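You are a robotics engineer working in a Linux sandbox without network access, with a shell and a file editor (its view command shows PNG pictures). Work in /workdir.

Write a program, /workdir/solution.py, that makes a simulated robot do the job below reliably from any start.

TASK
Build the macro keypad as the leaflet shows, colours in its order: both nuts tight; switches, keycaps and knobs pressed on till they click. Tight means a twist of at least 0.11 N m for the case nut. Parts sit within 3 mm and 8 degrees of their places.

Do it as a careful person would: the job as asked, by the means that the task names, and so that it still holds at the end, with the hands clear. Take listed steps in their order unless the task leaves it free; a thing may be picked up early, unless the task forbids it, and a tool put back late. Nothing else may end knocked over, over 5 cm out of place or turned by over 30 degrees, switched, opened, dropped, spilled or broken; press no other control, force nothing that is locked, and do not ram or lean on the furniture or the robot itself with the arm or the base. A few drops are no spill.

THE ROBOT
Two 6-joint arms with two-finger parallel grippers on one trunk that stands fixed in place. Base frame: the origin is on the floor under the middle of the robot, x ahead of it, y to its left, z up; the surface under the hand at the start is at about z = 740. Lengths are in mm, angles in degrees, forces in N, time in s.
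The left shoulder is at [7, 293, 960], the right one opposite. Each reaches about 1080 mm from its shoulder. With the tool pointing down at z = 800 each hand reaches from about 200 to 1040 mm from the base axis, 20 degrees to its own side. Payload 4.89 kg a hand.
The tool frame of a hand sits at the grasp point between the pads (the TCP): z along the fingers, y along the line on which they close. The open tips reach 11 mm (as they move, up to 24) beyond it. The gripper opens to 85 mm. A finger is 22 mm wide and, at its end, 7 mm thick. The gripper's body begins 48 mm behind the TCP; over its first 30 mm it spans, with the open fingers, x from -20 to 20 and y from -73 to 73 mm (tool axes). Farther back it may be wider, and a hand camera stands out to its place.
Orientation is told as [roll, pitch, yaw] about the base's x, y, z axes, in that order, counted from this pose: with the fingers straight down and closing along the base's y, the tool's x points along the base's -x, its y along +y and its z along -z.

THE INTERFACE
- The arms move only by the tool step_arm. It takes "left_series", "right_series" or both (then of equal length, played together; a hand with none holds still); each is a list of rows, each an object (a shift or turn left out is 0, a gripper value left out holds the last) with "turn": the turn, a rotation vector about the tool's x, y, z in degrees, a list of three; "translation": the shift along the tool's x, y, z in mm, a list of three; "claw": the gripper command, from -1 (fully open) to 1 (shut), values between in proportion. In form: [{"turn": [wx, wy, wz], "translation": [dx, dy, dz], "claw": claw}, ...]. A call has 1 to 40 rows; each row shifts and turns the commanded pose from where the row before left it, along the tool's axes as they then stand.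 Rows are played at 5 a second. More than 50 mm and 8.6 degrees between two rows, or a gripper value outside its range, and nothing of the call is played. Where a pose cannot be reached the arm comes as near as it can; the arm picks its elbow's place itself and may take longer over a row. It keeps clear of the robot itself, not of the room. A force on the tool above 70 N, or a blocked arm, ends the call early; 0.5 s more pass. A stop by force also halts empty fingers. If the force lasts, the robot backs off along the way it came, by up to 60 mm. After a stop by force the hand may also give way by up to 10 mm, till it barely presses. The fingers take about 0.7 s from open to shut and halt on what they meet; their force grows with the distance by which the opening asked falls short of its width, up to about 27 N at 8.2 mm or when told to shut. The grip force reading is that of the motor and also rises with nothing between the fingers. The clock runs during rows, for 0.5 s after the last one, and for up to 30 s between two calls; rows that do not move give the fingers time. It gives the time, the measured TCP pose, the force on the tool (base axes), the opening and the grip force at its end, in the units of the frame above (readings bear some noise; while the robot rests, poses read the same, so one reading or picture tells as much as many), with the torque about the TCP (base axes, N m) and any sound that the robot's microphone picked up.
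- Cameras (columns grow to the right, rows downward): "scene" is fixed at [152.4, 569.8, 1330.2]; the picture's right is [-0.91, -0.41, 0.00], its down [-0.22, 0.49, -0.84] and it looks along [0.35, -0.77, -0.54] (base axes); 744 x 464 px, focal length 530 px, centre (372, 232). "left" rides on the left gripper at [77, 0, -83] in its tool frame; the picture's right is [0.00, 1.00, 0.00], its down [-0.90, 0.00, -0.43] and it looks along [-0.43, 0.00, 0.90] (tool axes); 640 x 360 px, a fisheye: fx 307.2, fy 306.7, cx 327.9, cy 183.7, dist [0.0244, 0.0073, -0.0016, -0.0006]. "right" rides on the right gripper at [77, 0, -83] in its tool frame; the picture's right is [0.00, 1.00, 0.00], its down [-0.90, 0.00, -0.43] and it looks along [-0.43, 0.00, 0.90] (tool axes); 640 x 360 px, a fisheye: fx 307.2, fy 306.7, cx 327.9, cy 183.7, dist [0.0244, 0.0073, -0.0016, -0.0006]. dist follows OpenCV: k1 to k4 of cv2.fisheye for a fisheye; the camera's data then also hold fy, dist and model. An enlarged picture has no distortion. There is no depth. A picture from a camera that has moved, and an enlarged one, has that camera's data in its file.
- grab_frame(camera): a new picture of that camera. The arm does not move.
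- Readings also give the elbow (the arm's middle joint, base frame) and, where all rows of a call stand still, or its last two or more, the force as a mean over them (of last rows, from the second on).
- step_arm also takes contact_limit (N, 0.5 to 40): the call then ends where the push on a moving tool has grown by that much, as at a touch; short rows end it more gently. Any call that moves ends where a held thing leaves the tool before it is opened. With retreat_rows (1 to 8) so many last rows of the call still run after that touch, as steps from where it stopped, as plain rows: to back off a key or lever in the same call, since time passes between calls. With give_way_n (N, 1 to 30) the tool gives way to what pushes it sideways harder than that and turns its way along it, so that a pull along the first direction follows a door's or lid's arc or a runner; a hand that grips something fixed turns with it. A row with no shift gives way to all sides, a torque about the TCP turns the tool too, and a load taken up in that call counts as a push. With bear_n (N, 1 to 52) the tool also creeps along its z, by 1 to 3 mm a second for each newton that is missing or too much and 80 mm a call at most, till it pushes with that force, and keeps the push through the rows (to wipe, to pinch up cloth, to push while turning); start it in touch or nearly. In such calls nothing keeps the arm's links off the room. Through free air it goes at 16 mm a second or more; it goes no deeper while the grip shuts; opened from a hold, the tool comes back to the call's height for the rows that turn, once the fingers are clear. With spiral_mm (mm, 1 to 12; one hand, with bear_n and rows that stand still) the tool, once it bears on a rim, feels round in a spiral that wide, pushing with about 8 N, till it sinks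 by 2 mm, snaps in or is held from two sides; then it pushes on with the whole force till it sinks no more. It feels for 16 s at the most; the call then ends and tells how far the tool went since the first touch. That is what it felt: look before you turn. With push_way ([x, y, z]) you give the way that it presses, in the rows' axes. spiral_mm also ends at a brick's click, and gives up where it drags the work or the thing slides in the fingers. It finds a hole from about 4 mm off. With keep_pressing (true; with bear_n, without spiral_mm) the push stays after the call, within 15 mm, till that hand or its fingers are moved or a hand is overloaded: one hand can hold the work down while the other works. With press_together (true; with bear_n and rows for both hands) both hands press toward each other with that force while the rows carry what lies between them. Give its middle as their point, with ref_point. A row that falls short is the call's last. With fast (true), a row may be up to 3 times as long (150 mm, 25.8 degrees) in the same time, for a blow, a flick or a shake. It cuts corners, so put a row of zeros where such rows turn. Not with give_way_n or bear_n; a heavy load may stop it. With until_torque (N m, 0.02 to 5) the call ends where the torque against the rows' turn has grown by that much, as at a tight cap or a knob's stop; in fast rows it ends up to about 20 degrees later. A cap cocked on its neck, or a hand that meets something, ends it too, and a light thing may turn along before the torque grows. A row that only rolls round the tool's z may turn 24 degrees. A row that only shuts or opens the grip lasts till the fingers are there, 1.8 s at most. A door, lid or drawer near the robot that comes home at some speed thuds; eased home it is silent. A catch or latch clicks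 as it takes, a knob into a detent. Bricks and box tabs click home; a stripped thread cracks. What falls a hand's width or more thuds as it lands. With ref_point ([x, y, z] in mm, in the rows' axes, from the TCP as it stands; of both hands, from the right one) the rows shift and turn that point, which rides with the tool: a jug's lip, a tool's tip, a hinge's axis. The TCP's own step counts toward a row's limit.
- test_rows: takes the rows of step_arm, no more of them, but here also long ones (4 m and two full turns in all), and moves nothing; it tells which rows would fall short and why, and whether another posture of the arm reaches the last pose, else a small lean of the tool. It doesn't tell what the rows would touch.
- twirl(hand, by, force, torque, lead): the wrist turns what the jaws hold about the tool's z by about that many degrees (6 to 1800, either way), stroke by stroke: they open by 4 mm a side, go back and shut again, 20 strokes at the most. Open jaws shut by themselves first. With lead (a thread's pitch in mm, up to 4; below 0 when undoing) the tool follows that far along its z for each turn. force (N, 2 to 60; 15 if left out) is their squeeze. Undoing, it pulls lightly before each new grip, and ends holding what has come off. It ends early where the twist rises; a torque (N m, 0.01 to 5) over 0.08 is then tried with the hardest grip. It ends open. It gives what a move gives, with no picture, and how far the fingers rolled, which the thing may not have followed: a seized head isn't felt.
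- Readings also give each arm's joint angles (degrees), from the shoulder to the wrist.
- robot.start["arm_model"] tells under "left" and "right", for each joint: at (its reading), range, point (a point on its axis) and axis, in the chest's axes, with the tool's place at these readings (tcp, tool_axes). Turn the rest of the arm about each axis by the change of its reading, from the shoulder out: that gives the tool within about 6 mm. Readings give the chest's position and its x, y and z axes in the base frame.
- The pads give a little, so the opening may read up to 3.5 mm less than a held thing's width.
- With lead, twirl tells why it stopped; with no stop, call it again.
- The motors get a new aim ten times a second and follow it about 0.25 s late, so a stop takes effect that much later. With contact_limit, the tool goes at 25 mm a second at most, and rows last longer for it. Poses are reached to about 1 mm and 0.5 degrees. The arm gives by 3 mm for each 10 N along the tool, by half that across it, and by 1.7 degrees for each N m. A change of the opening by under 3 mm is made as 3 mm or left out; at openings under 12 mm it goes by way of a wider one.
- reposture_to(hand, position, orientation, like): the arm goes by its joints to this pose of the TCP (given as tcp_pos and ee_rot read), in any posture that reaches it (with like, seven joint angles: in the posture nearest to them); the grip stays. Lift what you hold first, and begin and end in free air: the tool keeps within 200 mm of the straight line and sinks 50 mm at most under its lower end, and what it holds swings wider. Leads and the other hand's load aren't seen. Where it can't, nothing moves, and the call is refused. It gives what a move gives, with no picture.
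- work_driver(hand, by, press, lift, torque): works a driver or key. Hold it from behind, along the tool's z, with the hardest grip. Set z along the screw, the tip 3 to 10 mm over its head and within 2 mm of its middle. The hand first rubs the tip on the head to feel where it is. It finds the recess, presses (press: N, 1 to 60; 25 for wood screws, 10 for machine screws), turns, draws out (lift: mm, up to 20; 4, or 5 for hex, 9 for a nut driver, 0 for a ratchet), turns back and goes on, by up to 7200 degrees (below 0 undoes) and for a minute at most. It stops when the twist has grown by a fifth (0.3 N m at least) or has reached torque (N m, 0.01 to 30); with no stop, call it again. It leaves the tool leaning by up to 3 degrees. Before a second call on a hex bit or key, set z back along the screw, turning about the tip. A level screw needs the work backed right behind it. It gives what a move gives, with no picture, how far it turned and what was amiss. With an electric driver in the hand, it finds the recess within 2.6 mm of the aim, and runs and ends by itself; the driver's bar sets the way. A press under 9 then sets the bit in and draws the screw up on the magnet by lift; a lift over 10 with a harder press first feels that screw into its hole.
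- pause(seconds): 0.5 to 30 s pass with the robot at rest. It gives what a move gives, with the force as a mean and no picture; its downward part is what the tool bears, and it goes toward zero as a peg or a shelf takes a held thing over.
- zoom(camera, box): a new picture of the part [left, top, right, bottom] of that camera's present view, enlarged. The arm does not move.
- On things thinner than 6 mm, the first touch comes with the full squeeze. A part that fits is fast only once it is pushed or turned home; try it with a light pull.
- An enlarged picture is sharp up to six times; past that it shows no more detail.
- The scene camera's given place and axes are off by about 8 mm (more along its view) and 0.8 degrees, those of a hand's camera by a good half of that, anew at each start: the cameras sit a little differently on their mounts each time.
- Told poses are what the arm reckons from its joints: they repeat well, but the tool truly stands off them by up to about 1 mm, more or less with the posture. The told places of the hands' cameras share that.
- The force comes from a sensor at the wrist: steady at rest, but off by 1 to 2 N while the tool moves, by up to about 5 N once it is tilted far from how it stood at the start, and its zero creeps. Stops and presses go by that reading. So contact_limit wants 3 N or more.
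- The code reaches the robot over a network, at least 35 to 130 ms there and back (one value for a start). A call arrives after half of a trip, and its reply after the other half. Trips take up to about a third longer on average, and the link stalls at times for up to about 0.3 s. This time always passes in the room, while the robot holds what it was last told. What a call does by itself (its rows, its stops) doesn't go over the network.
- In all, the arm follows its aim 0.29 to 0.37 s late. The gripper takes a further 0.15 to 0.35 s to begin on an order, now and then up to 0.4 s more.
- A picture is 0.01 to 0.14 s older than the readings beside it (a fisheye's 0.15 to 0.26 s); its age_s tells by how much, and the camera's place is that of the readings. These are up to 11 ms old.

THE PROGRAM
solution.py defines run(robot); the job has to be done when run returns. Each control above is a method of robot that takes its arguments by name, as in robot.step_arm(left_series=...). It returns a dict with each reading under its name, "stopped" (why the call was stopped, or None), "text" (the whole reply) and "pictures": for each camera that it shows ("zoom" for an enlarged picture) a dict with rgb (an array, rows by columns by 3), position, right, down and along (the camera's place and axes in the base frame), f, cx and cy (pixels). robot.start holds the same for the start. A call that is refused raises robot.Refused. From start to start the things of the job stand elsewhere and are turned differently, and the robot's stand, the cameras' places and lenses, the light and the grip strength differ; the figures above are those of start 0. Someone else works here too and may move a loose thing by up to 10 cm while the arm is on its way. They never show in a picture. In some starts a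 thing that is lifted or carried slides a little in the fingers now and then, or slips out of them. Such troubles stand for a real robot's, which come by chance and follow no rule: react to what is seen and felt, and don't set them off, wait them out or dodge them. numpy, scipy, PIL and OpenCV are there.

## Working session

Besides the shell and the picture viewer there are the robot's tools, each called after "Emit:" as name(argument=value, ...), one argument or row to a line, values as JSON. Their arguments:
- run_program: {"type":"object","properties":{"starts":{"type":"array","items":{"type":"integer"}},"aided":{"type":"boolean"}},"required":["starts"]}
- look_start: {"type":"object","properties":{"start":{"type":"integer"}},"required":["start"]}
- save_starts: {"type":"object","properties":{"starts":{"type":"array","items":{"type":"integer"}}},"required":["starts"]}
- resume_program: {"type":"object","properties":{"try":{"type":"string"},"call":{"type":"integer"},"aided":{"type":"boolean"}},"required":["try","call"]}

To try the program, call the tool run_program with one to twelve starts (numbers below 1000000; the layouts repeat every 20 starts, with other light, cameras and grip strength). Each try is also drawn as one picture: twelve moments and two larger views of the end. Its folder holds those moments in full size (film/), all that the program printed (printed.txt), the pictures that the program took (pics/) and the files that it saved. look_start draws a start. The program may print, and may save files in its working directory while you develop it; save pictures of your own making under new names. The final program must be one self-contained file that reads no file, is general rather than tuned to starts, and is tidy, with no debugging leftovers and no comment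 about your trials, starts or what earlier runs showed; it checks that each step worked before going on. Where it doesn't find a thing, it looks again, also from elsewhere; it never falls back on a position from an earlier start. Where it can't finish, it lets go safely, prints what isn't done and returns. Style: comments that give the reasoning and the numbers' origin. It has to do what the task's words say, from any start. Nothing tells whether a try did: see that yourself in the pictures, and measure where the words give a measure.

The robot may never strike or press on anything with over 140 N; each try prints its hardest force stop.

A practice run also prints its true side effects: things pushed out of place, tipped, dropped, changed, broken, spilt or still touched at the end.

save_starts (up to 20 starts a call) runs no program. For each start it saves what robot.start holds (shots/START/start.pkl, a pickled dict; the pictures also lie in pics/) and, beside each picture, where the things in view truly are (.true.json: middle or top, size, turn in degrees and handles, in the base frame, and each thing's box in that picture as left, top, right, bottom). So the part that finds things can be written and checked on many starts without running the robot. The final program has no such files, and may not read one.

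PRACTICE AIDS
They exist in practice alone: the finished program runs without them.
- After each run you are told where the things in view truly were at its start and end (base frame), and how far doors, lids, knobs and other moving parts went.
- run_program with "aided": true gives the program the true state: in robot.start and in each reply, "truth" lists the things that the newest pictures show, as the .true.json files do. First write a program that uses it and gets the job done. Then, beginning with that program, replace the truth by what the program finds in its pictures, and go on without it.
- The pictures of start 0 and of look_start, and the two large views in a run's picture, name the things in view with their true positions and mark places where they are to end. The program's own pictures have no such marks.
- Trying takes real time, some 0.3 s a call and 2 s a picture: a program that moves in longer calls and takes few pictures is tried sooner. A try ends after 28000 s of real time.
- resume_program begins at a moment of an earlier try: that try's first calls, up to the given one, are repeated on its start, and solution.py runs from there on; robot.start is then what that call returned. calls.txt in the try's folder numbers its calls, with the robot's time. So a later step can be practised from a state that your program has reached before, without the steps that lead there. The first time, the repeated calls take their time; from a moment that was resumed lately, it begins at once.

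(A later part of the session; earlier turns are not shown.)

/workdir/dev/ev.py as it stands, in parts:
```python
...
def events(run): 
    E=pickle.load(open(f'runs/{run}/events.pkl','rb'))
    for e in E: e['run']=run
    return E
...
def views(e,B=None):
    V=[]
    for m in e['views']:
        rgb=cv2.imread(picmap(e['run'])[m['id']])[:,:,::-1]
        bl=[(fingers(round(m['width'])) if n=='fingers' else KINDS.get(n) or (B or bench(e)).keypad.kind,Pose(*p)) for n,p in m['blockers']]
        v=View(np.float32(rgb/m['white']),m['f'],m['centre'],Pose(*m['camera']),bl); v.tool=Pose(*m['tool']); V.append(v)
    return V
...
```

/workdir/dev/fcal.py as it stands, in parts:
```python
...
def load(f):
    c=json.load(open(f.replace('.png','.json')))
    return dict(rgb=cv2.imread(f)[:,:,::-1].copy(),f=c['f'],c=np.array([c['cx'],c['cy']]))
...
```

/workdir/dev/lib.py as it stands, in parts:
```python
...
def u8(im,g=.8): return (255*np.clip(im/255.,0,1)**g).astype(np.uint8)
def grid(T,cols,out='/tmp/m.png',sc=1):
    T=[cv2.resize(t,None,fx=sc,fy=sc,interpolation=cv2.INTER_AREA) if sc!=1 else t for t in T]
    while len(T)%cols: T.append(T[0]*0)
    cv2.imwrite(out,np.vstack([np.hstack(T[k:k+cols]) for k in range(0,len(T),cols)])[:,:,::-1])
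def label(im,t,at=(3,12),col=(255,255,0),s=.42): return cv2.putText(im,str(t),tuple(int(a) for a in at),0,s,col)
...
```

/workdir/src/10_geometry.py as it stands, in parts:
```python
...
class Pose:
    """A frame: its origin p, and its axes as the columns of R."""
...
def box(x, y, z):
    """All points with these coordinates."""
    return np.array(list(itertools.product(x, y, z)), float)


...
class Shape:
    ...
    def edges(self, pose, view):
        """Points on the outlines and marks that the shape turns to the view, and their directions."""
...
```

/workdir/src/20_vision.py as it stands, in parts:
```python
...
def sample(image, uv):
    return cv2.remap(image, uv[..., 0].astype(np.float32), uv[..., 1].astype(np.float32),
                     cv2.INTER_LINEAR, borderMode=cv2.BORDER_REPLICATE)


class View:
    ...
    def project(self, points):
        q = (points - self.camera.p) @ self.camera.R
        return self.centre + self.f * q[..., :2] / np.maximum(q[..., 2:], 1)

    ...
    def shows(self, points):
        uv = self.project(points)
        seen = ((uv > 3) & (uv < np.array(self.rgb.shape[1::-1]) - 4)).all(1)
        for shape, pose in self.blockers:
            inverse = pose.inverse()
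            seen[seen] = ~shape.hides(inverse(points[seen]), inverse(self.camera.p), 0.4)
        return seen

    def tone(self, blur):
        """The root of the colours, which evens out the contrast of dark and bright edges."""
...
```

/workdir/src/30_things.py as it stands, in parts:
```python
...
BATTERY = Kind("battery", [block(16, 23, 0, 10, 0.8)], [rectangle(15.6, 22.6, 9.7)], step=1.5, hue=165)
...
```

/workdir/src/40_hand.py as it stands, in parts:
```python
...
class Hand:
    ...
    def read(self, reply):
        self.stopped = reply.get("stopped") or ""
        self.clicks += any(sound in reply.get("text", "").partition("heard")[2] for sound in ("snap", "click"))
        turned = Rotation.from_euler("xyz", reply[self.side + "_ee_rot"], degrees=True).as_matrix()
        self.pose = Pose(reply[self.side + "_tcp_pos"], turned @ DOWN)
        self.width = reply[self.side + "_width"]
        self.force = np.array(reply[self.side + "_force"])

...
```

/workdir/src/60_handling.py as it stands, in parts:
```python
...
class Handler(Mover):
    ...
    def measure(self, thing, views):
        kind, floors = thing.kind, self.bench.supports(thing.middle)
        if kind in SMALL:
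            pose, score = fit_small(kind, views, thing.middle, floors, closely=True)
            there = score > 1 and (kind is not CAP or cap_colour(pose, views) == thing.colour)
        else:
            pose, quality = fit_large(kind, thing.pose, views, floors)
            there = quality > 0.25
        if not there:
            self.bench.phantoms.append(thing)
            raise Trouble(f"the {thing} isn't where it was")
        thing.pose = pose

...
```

View /tmp/m.png

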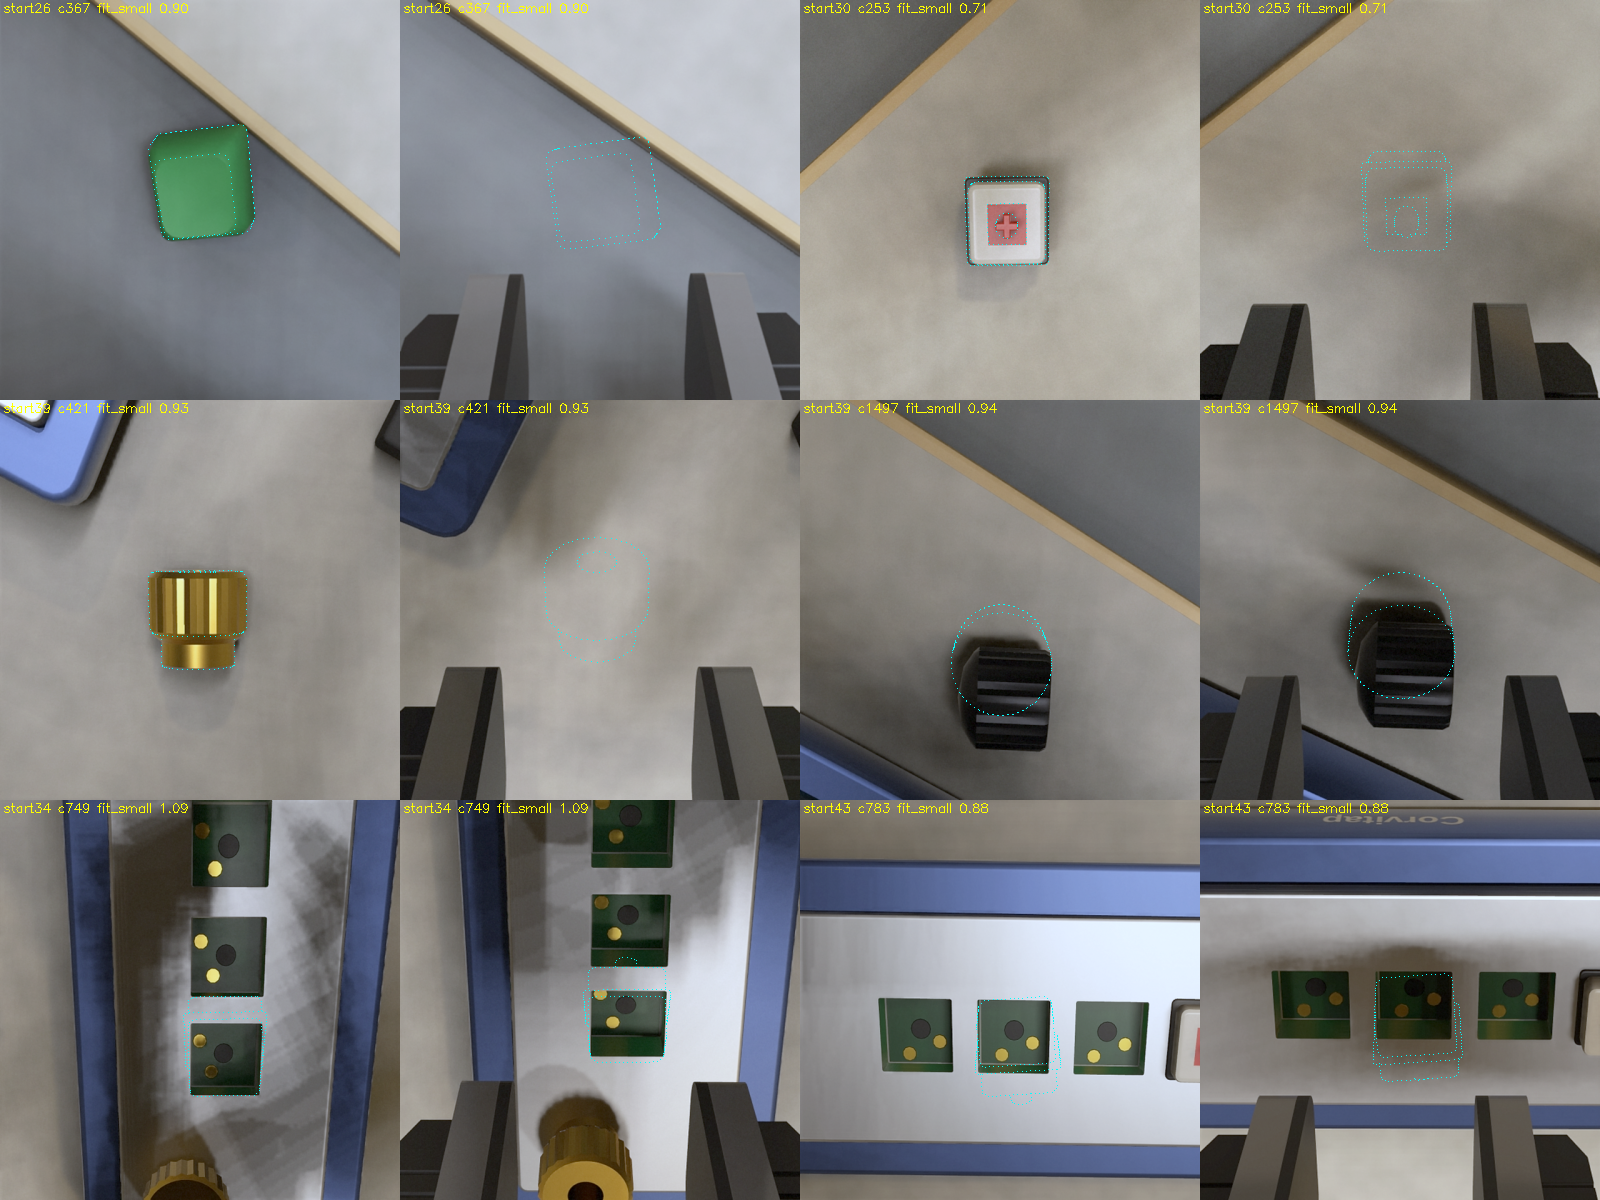

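```bash
cd /workdir; export OMP_NUM_THREADS=1 OPENBLAS_NUM_THREADS=1; cat > /tmp/t8.py <<'E'
import sys; sys.argv=['x']; exec(open('dev/ev.py').read())
def ink(pose, views, xs, ys):
    lines=[box(xs, ys+d, [10]) for d in (-0.9,0,0.9)]
    total=0
    for view in views:
        a,b,c=(sample(view.tone(1), view.project(pose(l))[:,None])[...,0] for l in lines)
        total+=np.abs(a+c-2*b).mean()
    return total/len(views)
for run in sorted(glob.glob('runs/03[01]_start*')+glob.glob('runs/02[56]_start*')):
    run=run[5:]
    if not os.path.exists(f'runs/{run}/events.pkl'): continue
    out=[]
    for e in events(run):
        if e['tag']=='fit_large' and e['kind']=='battery' and e['quality']>.3:
            try: V=views(e)
            except Exception as x: continue
            p=Pose(*e['result']); V=[v for v in V if v.shows(BATTERY.edges(p,v)[0]).mean()>.15]
            xs=np.arange(2,8,.3); mid=np.arange(-9,9,.3); ends=np.r_[-17:-11.5:0.3, 12:17.3:0.3]
            t=ink(p,V,np.r_[xs,-xs],mid); bl=ink(p,V,np.r_[xs,-xs]/3+np.sign(np.r_[xs,-xs])*10,mid); e1=ink(p,V,xs,ends); e2=ink(p,V,-xs,ends)
            out.append(f"{'C' if len(e['views'])<=2 else 's'} {t:.2f}/{bl:.2f}={t/bl:.1f} e{e1/e2:.1f}")
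    print(run[2:],' | '.join(out[:6]))
E
python /tmp/t8.py
```

```text
5_start0 C 1.50/0.18=8.4 e9.0
5_start12 C 1.47/0.16=9.0 e10.4
5_start13 C 1.40/0.08=17.3 e21.9
5_start16 
5_start18 C 1.37/0.09=16.0 e17.9
5_start2 C 1.51/0.08=19.3 e25.6
5_start5 C 1.58/0.14=11.2 e14.1
5_start7 C 1.43/0.11=13.5 e25.0
6_start1 C 1.46/0.06=24.9 e34.8
6_start12 C 1.41/0.18=8.0 e10.3
6_start16 C 1.32/0.10=12.6 e14.5 | C 1.61/0.06=27.4 e35.7
6_start4 C 1.47/0.20=7.2 e9.4 | C 0.20/0.18=1.1 e1.0 | C 0.22/0.19=1.2 e1.1
6_start7 C 1.43/0.10=14.0 e23.7
6_start9 C 1.37/0.13=10.4 e12.8
0_start23 s 0.30/0.03=11.3 e8.0 | s 0.30/0.03=10.0 e6.4 | C 1.55/0.08=20.4 e26.9
0_start24 s 0.23/0.03=8.9 e5.1 | C 1.30/0.09=14.6 e18.8
0_start26 s 0.24/0.09=2.8 e1.8 | C 1.39/0.07=19.6 e25.7
0_start28 s 0.24/0.05=4.7 e8.0 | C 1.73/0.10=17.0 e24.3
0_start29 s 0.20/0.02=8.0 e6.7 | s 0.19/0.02=8.1 e7.2 | C 1.23/0.06=19.6 e22.4
0_start30 s 0.37/0.05=7.3 e6.6 | C 1.72/0.14=12.4 e16.8
0_start31 s 0.36/0.12=3.0 e4.8 | s 0.34/0.11=3.0 e6.0 | C 1.00/0.14=7.0 e10.2
1_start34 s 0.38/0.06=6.6 e6.7 | s 0.39/0.05=7.5 e9.4 | s 0.36/0.07=5.2 e6.9 | C 1.55/0.17=9.3 e13.5 | s 0.06/0.04=1.5 e0.9 | C 0.14/0.09=1.5 e1.0
1_start35 s 0.26/0.03=9.9 e5.1 | s 0.24/0.03=8.4 e5.4 | s 0.25/0.10=2.5 e6.7 | C 1.66/0.11=15.0 e19.2 | s 0.20/0.02=12.6 e12.0 | C 1.49/0.06=25.1 e31.4
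1_start37 s 0.38/0.04=10.1 e8.7 | s 0.38/0.04=9.7 e8.4 | s 0.34/0.05=7.0 e6.0 | s 0.39/0.04=9.7 e7.6 | s 0.30/0.08=3.6 e1.7 | s 0.38/0.04=9.4 e8.4
1_start39 s 0.27/0.07=3.7 e4.2 | s 0.29/0.06=4.9 e4.7 | s 0.29/0.03=10.0 e9.3 | C 1.50/0.09=17.2 e25.6 | s 0.20/0.02=10.2 e9.5 | C 1.34/0.09=15.2 e16.7
1_start43 s 0.25/0.02=10.3 e5.3 | s 0.28/0.03=11.1 e6.2 | s 0.21/0.03=7.2 e5.2 | C 1.57/0.08=19.5 e25.3 | s 0.03/0.02=1.3 e1.1 | C 0.09/0.06=1.7 e1.0
1_start51 s 0.35/0.08=4.5 e10.0 | s 0.36/0.07=5.5 e9.8 | s 0.26/0.08=3.4 e8.6 | C 1.00/0.08=12.2 e16.9 | s 0.05/0.04=1.1 e1.1 | C 0.16/0.11=1.4 e1.1
```

```bash
cd /workdir; export OMP_NUM_THREADS=1 OPENBLAS_NUM_THREADS=1; cat > /tmp/t8.py <<'E'
import sys; sys.argv=['x']; exec(open('dev/ev.py').read())
T=[]
for run in sorted(glob.glob('runs/031_start*')):
    run=run[5:]
    E=[e for e in events(run) if e['tag']=='fit_large' and e['kind']=='weight' and len(e['views'])<=2]
    for e in (E[0],E[-1]):
        v=views(e)[0]; T.append(label(cv2.resize(u8(v.rgb,.8)[120:520,120:520],(266,266)),f"{run} c{e['views'][0]['id']}"))
grid(T,6)
E
python /tmp/t8.py; python - <<'E'
import json,glob
for f in glob.glob('/workdir/shots/3/pics/*.true.json')[:1]:
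    for t in json.load(open(f))['things'][:16]:
        if any(k in t['name'] for k in ('weight','batt')): print(t)
E
```

```text
{'name': 'brass weight', 'centre': [785.0, -10.0, 753.0], 'size': [56.0, 30.0, 10.0], 'yaw': 176.0, 'tilt': 0, 'foot_top_z': [748.0, 758.0], 'box': [336, 174, 354, 189]}
{'name': 'battery pack', 'centre': [870.0, 227.0, 753.0], 'size': [46.0, 32.0, 10.0], 'yaw': -111.0, 'tilt': 0, 'foot_top_z': [748.0, 758.0], 'box': [219, 105, 248, 130]}
```

View /tmp/m.png

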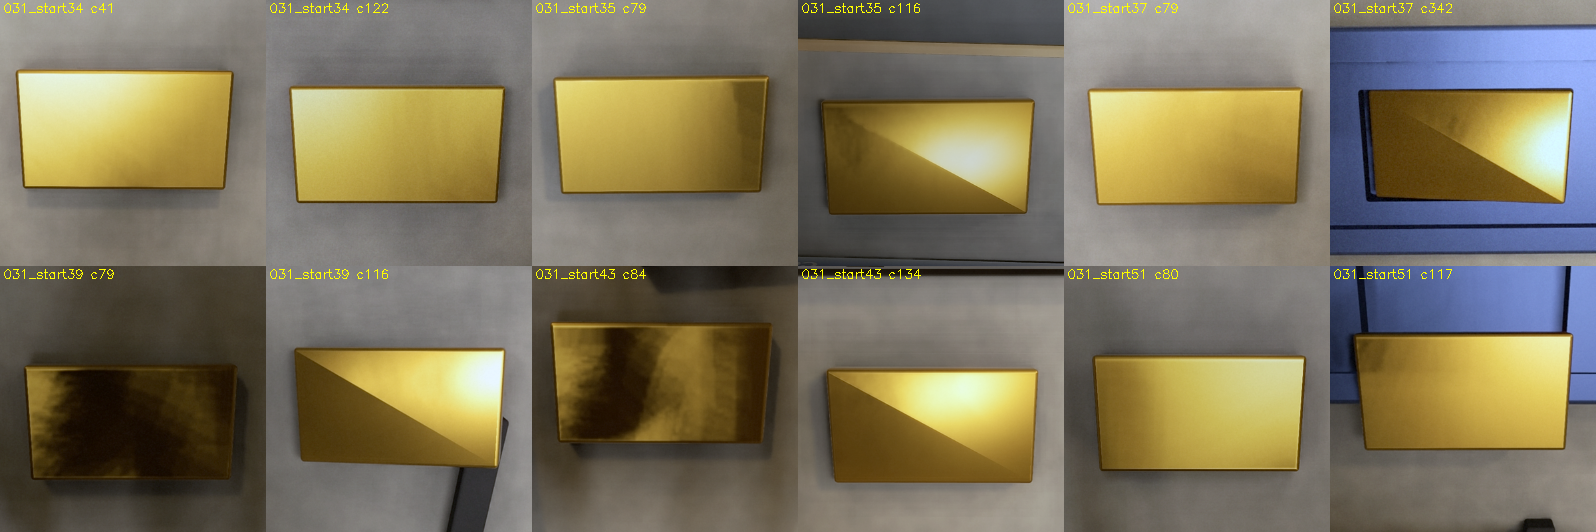

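```bash
cd /workdir; export OMP_NUM_THREADS=1 OPENBLAS_NUM_THREADS=1; cat > /tmp/t8.py <<'E'
import sys; sys.argv=['x']; exec(open('dev/ev.py').read())
LINE=box(np.arange(2, 8, 0.3), np.r_[-17:-11.5:0.3, 12:17.3:0.3], [10])
CREASE=np.linspace((-12,-22.4,10),(12,22.4,10),60)
def contrast(points,pose,views):
    t=0
    for view in views:
        a,b=(sample(view.tone(1),view.project(pose(points+d))[:,None]) for d in (np.array([.7,-.4,0]),np.array([-.7,.4,0])))
        t+=np.percentile(np.abs(a-b).sum(2),Q)
    return t/len(views)
M=Pose(R=np.diag([-1,1,1]))
for run in sorted(glob.glob('runs/03[01]_start*')+glob.glob('runs/02[6]_start*')):
    run=run[5:]
    if not os.path.exists(f'runs/{run}/events.pkl'): continue
    for kind,P,Q in (('battery',LINE,70),('weight',CREASE,50)):
      out=[]
      for e in events(run):
        if e['tag']=='fit_large' and e['kind']==kind and e['quality']>.3:
            try: V=views(e)
            except Exception as x: continue
            p=Pose(*e['result']); V=[v for v in V if v.shows(BATTERY.edges(p,v)[0]).mean()>.15]
            a,b=contrast(P,p,V),contrast(P,p*M,V)
            out.append(f"{'C' if len(e['views'])<=2 else 's'} {a:.1f}/{b:.1f}")
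      print(run[2:],kind[0],'|'.join(out[:7]))
E
python /tmp/t8.py
```

```text
6_start1 b C 4.7/0.3
6_start1 w C 0.4/0.3
6_start12 b C 3.7/0.5
6_start12 w C 0.5/0.5|C 0.5/0.4
6_start16 b C 3.6/0.4|C 4.2/0.4
6_start16 w C 0.4/0.6
6_start4 b C 3.8/0.5|C 0.4/0.9|C 0.5/0.6
6_start4 w C 0.4/0.4
6_start7 b C 4.1/0.5
6_start7 w C 0.3/0.4
6_start9 b C 3.6/0.5
6_start9 w C 0.5/0.2|C 0.5/0.3|C 0.5/0.3|C 0.5/0.3
0_start23 b s 3.4/0.1|s 3.3/0.1|C 3.9/0.8
0_start23 w s 0.3/0.4|s 0.2/0.2|C 0.6/0.5
0_start24 b s 3.3/0.2|C 3.9/0.4
0_start24 w s 0.1/0.1|C 0.4/0.4
0_start26 b s 2.5/0.5|C 3.9/0.3
0_start26 w s 0.1/0.1|C 0.3/0.3
0_start28 b s 3.0/0.3|C 4.5/0.3
0_start28 w s 0.1/0.1|C 0.5/0.2
0_start29 b s 3.0/0.2|s 2.7/0.2|C 3.8/0.3
0_start29 w s 0.2/0.2|C 0.6/0.4
0_start30 b s 3.9/0.2|C 4.5/0.4
0_start30 w s 0.1/0.2|C 0.4/0.6
0_start31 b s 3.1/0.3|s 2.9/0.3|C 3.1/0.4
0_start31 w s 0.3/0.2|s 0.3/0.2|C 0.5/0.3
1_start34 b s 3.8/0.2|s 3.8/0.2|s 3.7/0.2|C 4.5/0.4|s 0.6/0.5|C 0.3/0.8
1_start34 w s 0.2/0.2|C 0.4/0.6|s 0.2/0.3|C 0.3/0.8|s 0.2/0.2|C 0.4/0.3|C 0.3/0.5
1_start35 b s 3.7/0.2|s 3.5/0.3|s 1.8/0.4|C 4.5/0.3|s 3.2/0.3|C 3.9/0.8|C 3.9/0.9
1_start35 w s 0.2/0.1|C 0.4/0.5|s 3.3/0.7|C 5.0/0.5
1_start37 b s 3.9/0.2|s 4.0/0.2|s 3.3/0.3|s 4.0/0.2|s 2.9/1.1|s 3.9/0.2|s 3.2/0.3
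1_start37 w s 0.3/0.2|C 0.4/0.5|s 1.9/0.7|s 2.0/0.7|C 5.8/0.7|s 2.5/0.7|C 6.0/0.7
1_start39 b s 2.0/0.1|s 2.6/0.2|s 3.0/0.1|C 4.7/0.4|s 2.9/0.6|C 3.3/1.5
1_start39 w s 0.1/0.1|C 0.5/0.5|s 4.3/0.5|C 5.7/0.5
1_start43 b s 3.4/0.1|s 3.5/0.1|s 2.1/0.7|C 4.4/0.8|s 0.3/0.2|C 1.3/0.3
1_start43 w s 0.3/0.3|s 0.2/0.1|C 0.5/0.4|s 0.7/0.4|C 1.6/0.8|C 5.4/0.7
1_start51 b s 2.8/0.2|s 3.0/0.2|s 2.8/0.2|C 3.0/0.3|s 0.4/0.2|C 1.1/0.5
1_start51 w s 0.2/0.1|s 0.2/0.2|C 0.4/0.3|s 0.2/0.2|C 0.4/0.2
```

```bash
cd /workdir; export OMP_NUM_THREADS=1 OPENBLAS_NUM_THREADS=1; python - <<'E'
s=open('/tmp/t8.py').read()
s=s.replace("CREASE=np.linspace((-12,-22.4,10),(12,22.4,10),60)","CREASE=np.vstack([np.linspace((x-12,-22.4,10),(x+12,22.4,10),60) for x in (-.5,.5)])")
s=s.replace("""        a,b=(sample(view.tone(1),view.project(pose(points+d))[:,None]) for d in (np.array([.7,-.4,0]),np.array([-.7,.4,0])))
        t+=np.percentile(np.abs(a-b).sum(2),Q)""","""        a,b,c=(sample(view.tone(1),view.project(pose(points+k*np.array([.8,-.5,0])))[:,None]) for k in (-1,0,1))
        t+=np.abs(a+c-2*b).mean()""").replace("{a:.1f}/{b:.1f}","{a/b:.1f}")
open('/tmp/t8.py','w').write(s)
E
python /tmp/t8.py | paste - -; python dev/ev.py 400 031_43:115-125
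```

```text
6_start1 b C 29.8	6_start1 w C 0.9
6_start12 b C 8.4	6_start12 w C 0.9|C 1.0
6_start16 b C 11.1|C 26.7	6_start16 w C 0.8
6_start4 b C 7.7|C 0.9|C 1.2	6_start4 w C 1.0
6_start7 b C 18.8	6_start7 w C 1.0
6_start9 b C 10.5	6_start9 w C 0.9|C 1.0|C 0.9|C 1.0
0_start23 b s 20.8|s 17.5|C 21.0	0_start23 w s 1.3|s 0.9|C 1.3
0_start24 b s 16.8|C 15.5	0_start24 w s 2.9|C 1.2
0_start26 b s 4.7|C 19.8	0_start26 w s 1.0|C 0.9
0_start28 b s 12.5|C 19.4	0_start28 w s 1.0|C 1.5
0_start29 b s 7.0|s 7.3|C 16.9	0_start29 w s 1.2|C 0.9
0_start30 b s 10.5|C 14.2	0_start30 w s 0.8|C 0.9
0_start31 b s 6.6|s 6.8|C 7.6	0_start31 w s 0.9|s 1.1|C 1.2
1_start34 b s 10.0|s 12.4|s 10.3|C 11.2|s 1.6|C 0.9	1_start34 w s 1.0|C 1.4|s 0.7|C 0.8|s 0.8|C 0.9|C 0.9
1_start35 b s 15.4|s 11.4|s 4.2|C 16.6|s 10.4|C 17.8|C 17.2	1_start35 w s 1.3|C 1.0|s 8.9|C 7.3
1_start37 b s 16.8|s 18.4|s 10.0|s 17.2|s 2.8|s 18.3|s 9.1	1_start37 w s 1.4|C 1.0|s 1.7|s 1.8|C 6.3|s 3.7|C 5.3
1_start39 b s 15.4|s 16.0|s 15.1|C 20.1|s 5.2|C 9.5	1_start39 w s 1.2|C 0.9|s 6.3|C 12.8
1_start43 b s 15.7|s 15.1|s 2.3|C 20.3|s 1.9|C 1.3	1_start43 w s 1.3|s 1.0|C 1.2|s 1.5|C 1.8|C 15.7
1_start51 b s 13.7|s 12.5|s 4.2|C 12.5|s 1.1|C 1.1	1_start51 w s 1.2|s 1.0|C 0.9|s 1.1|C 1.0
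```

View /tmp/m.png

```text
read_image /tmp/m.png failed: ret.returncode=1, ret.stderr=b'convert: the picture is 1600x10000 pixels; each side may be at most 4096\n'
```

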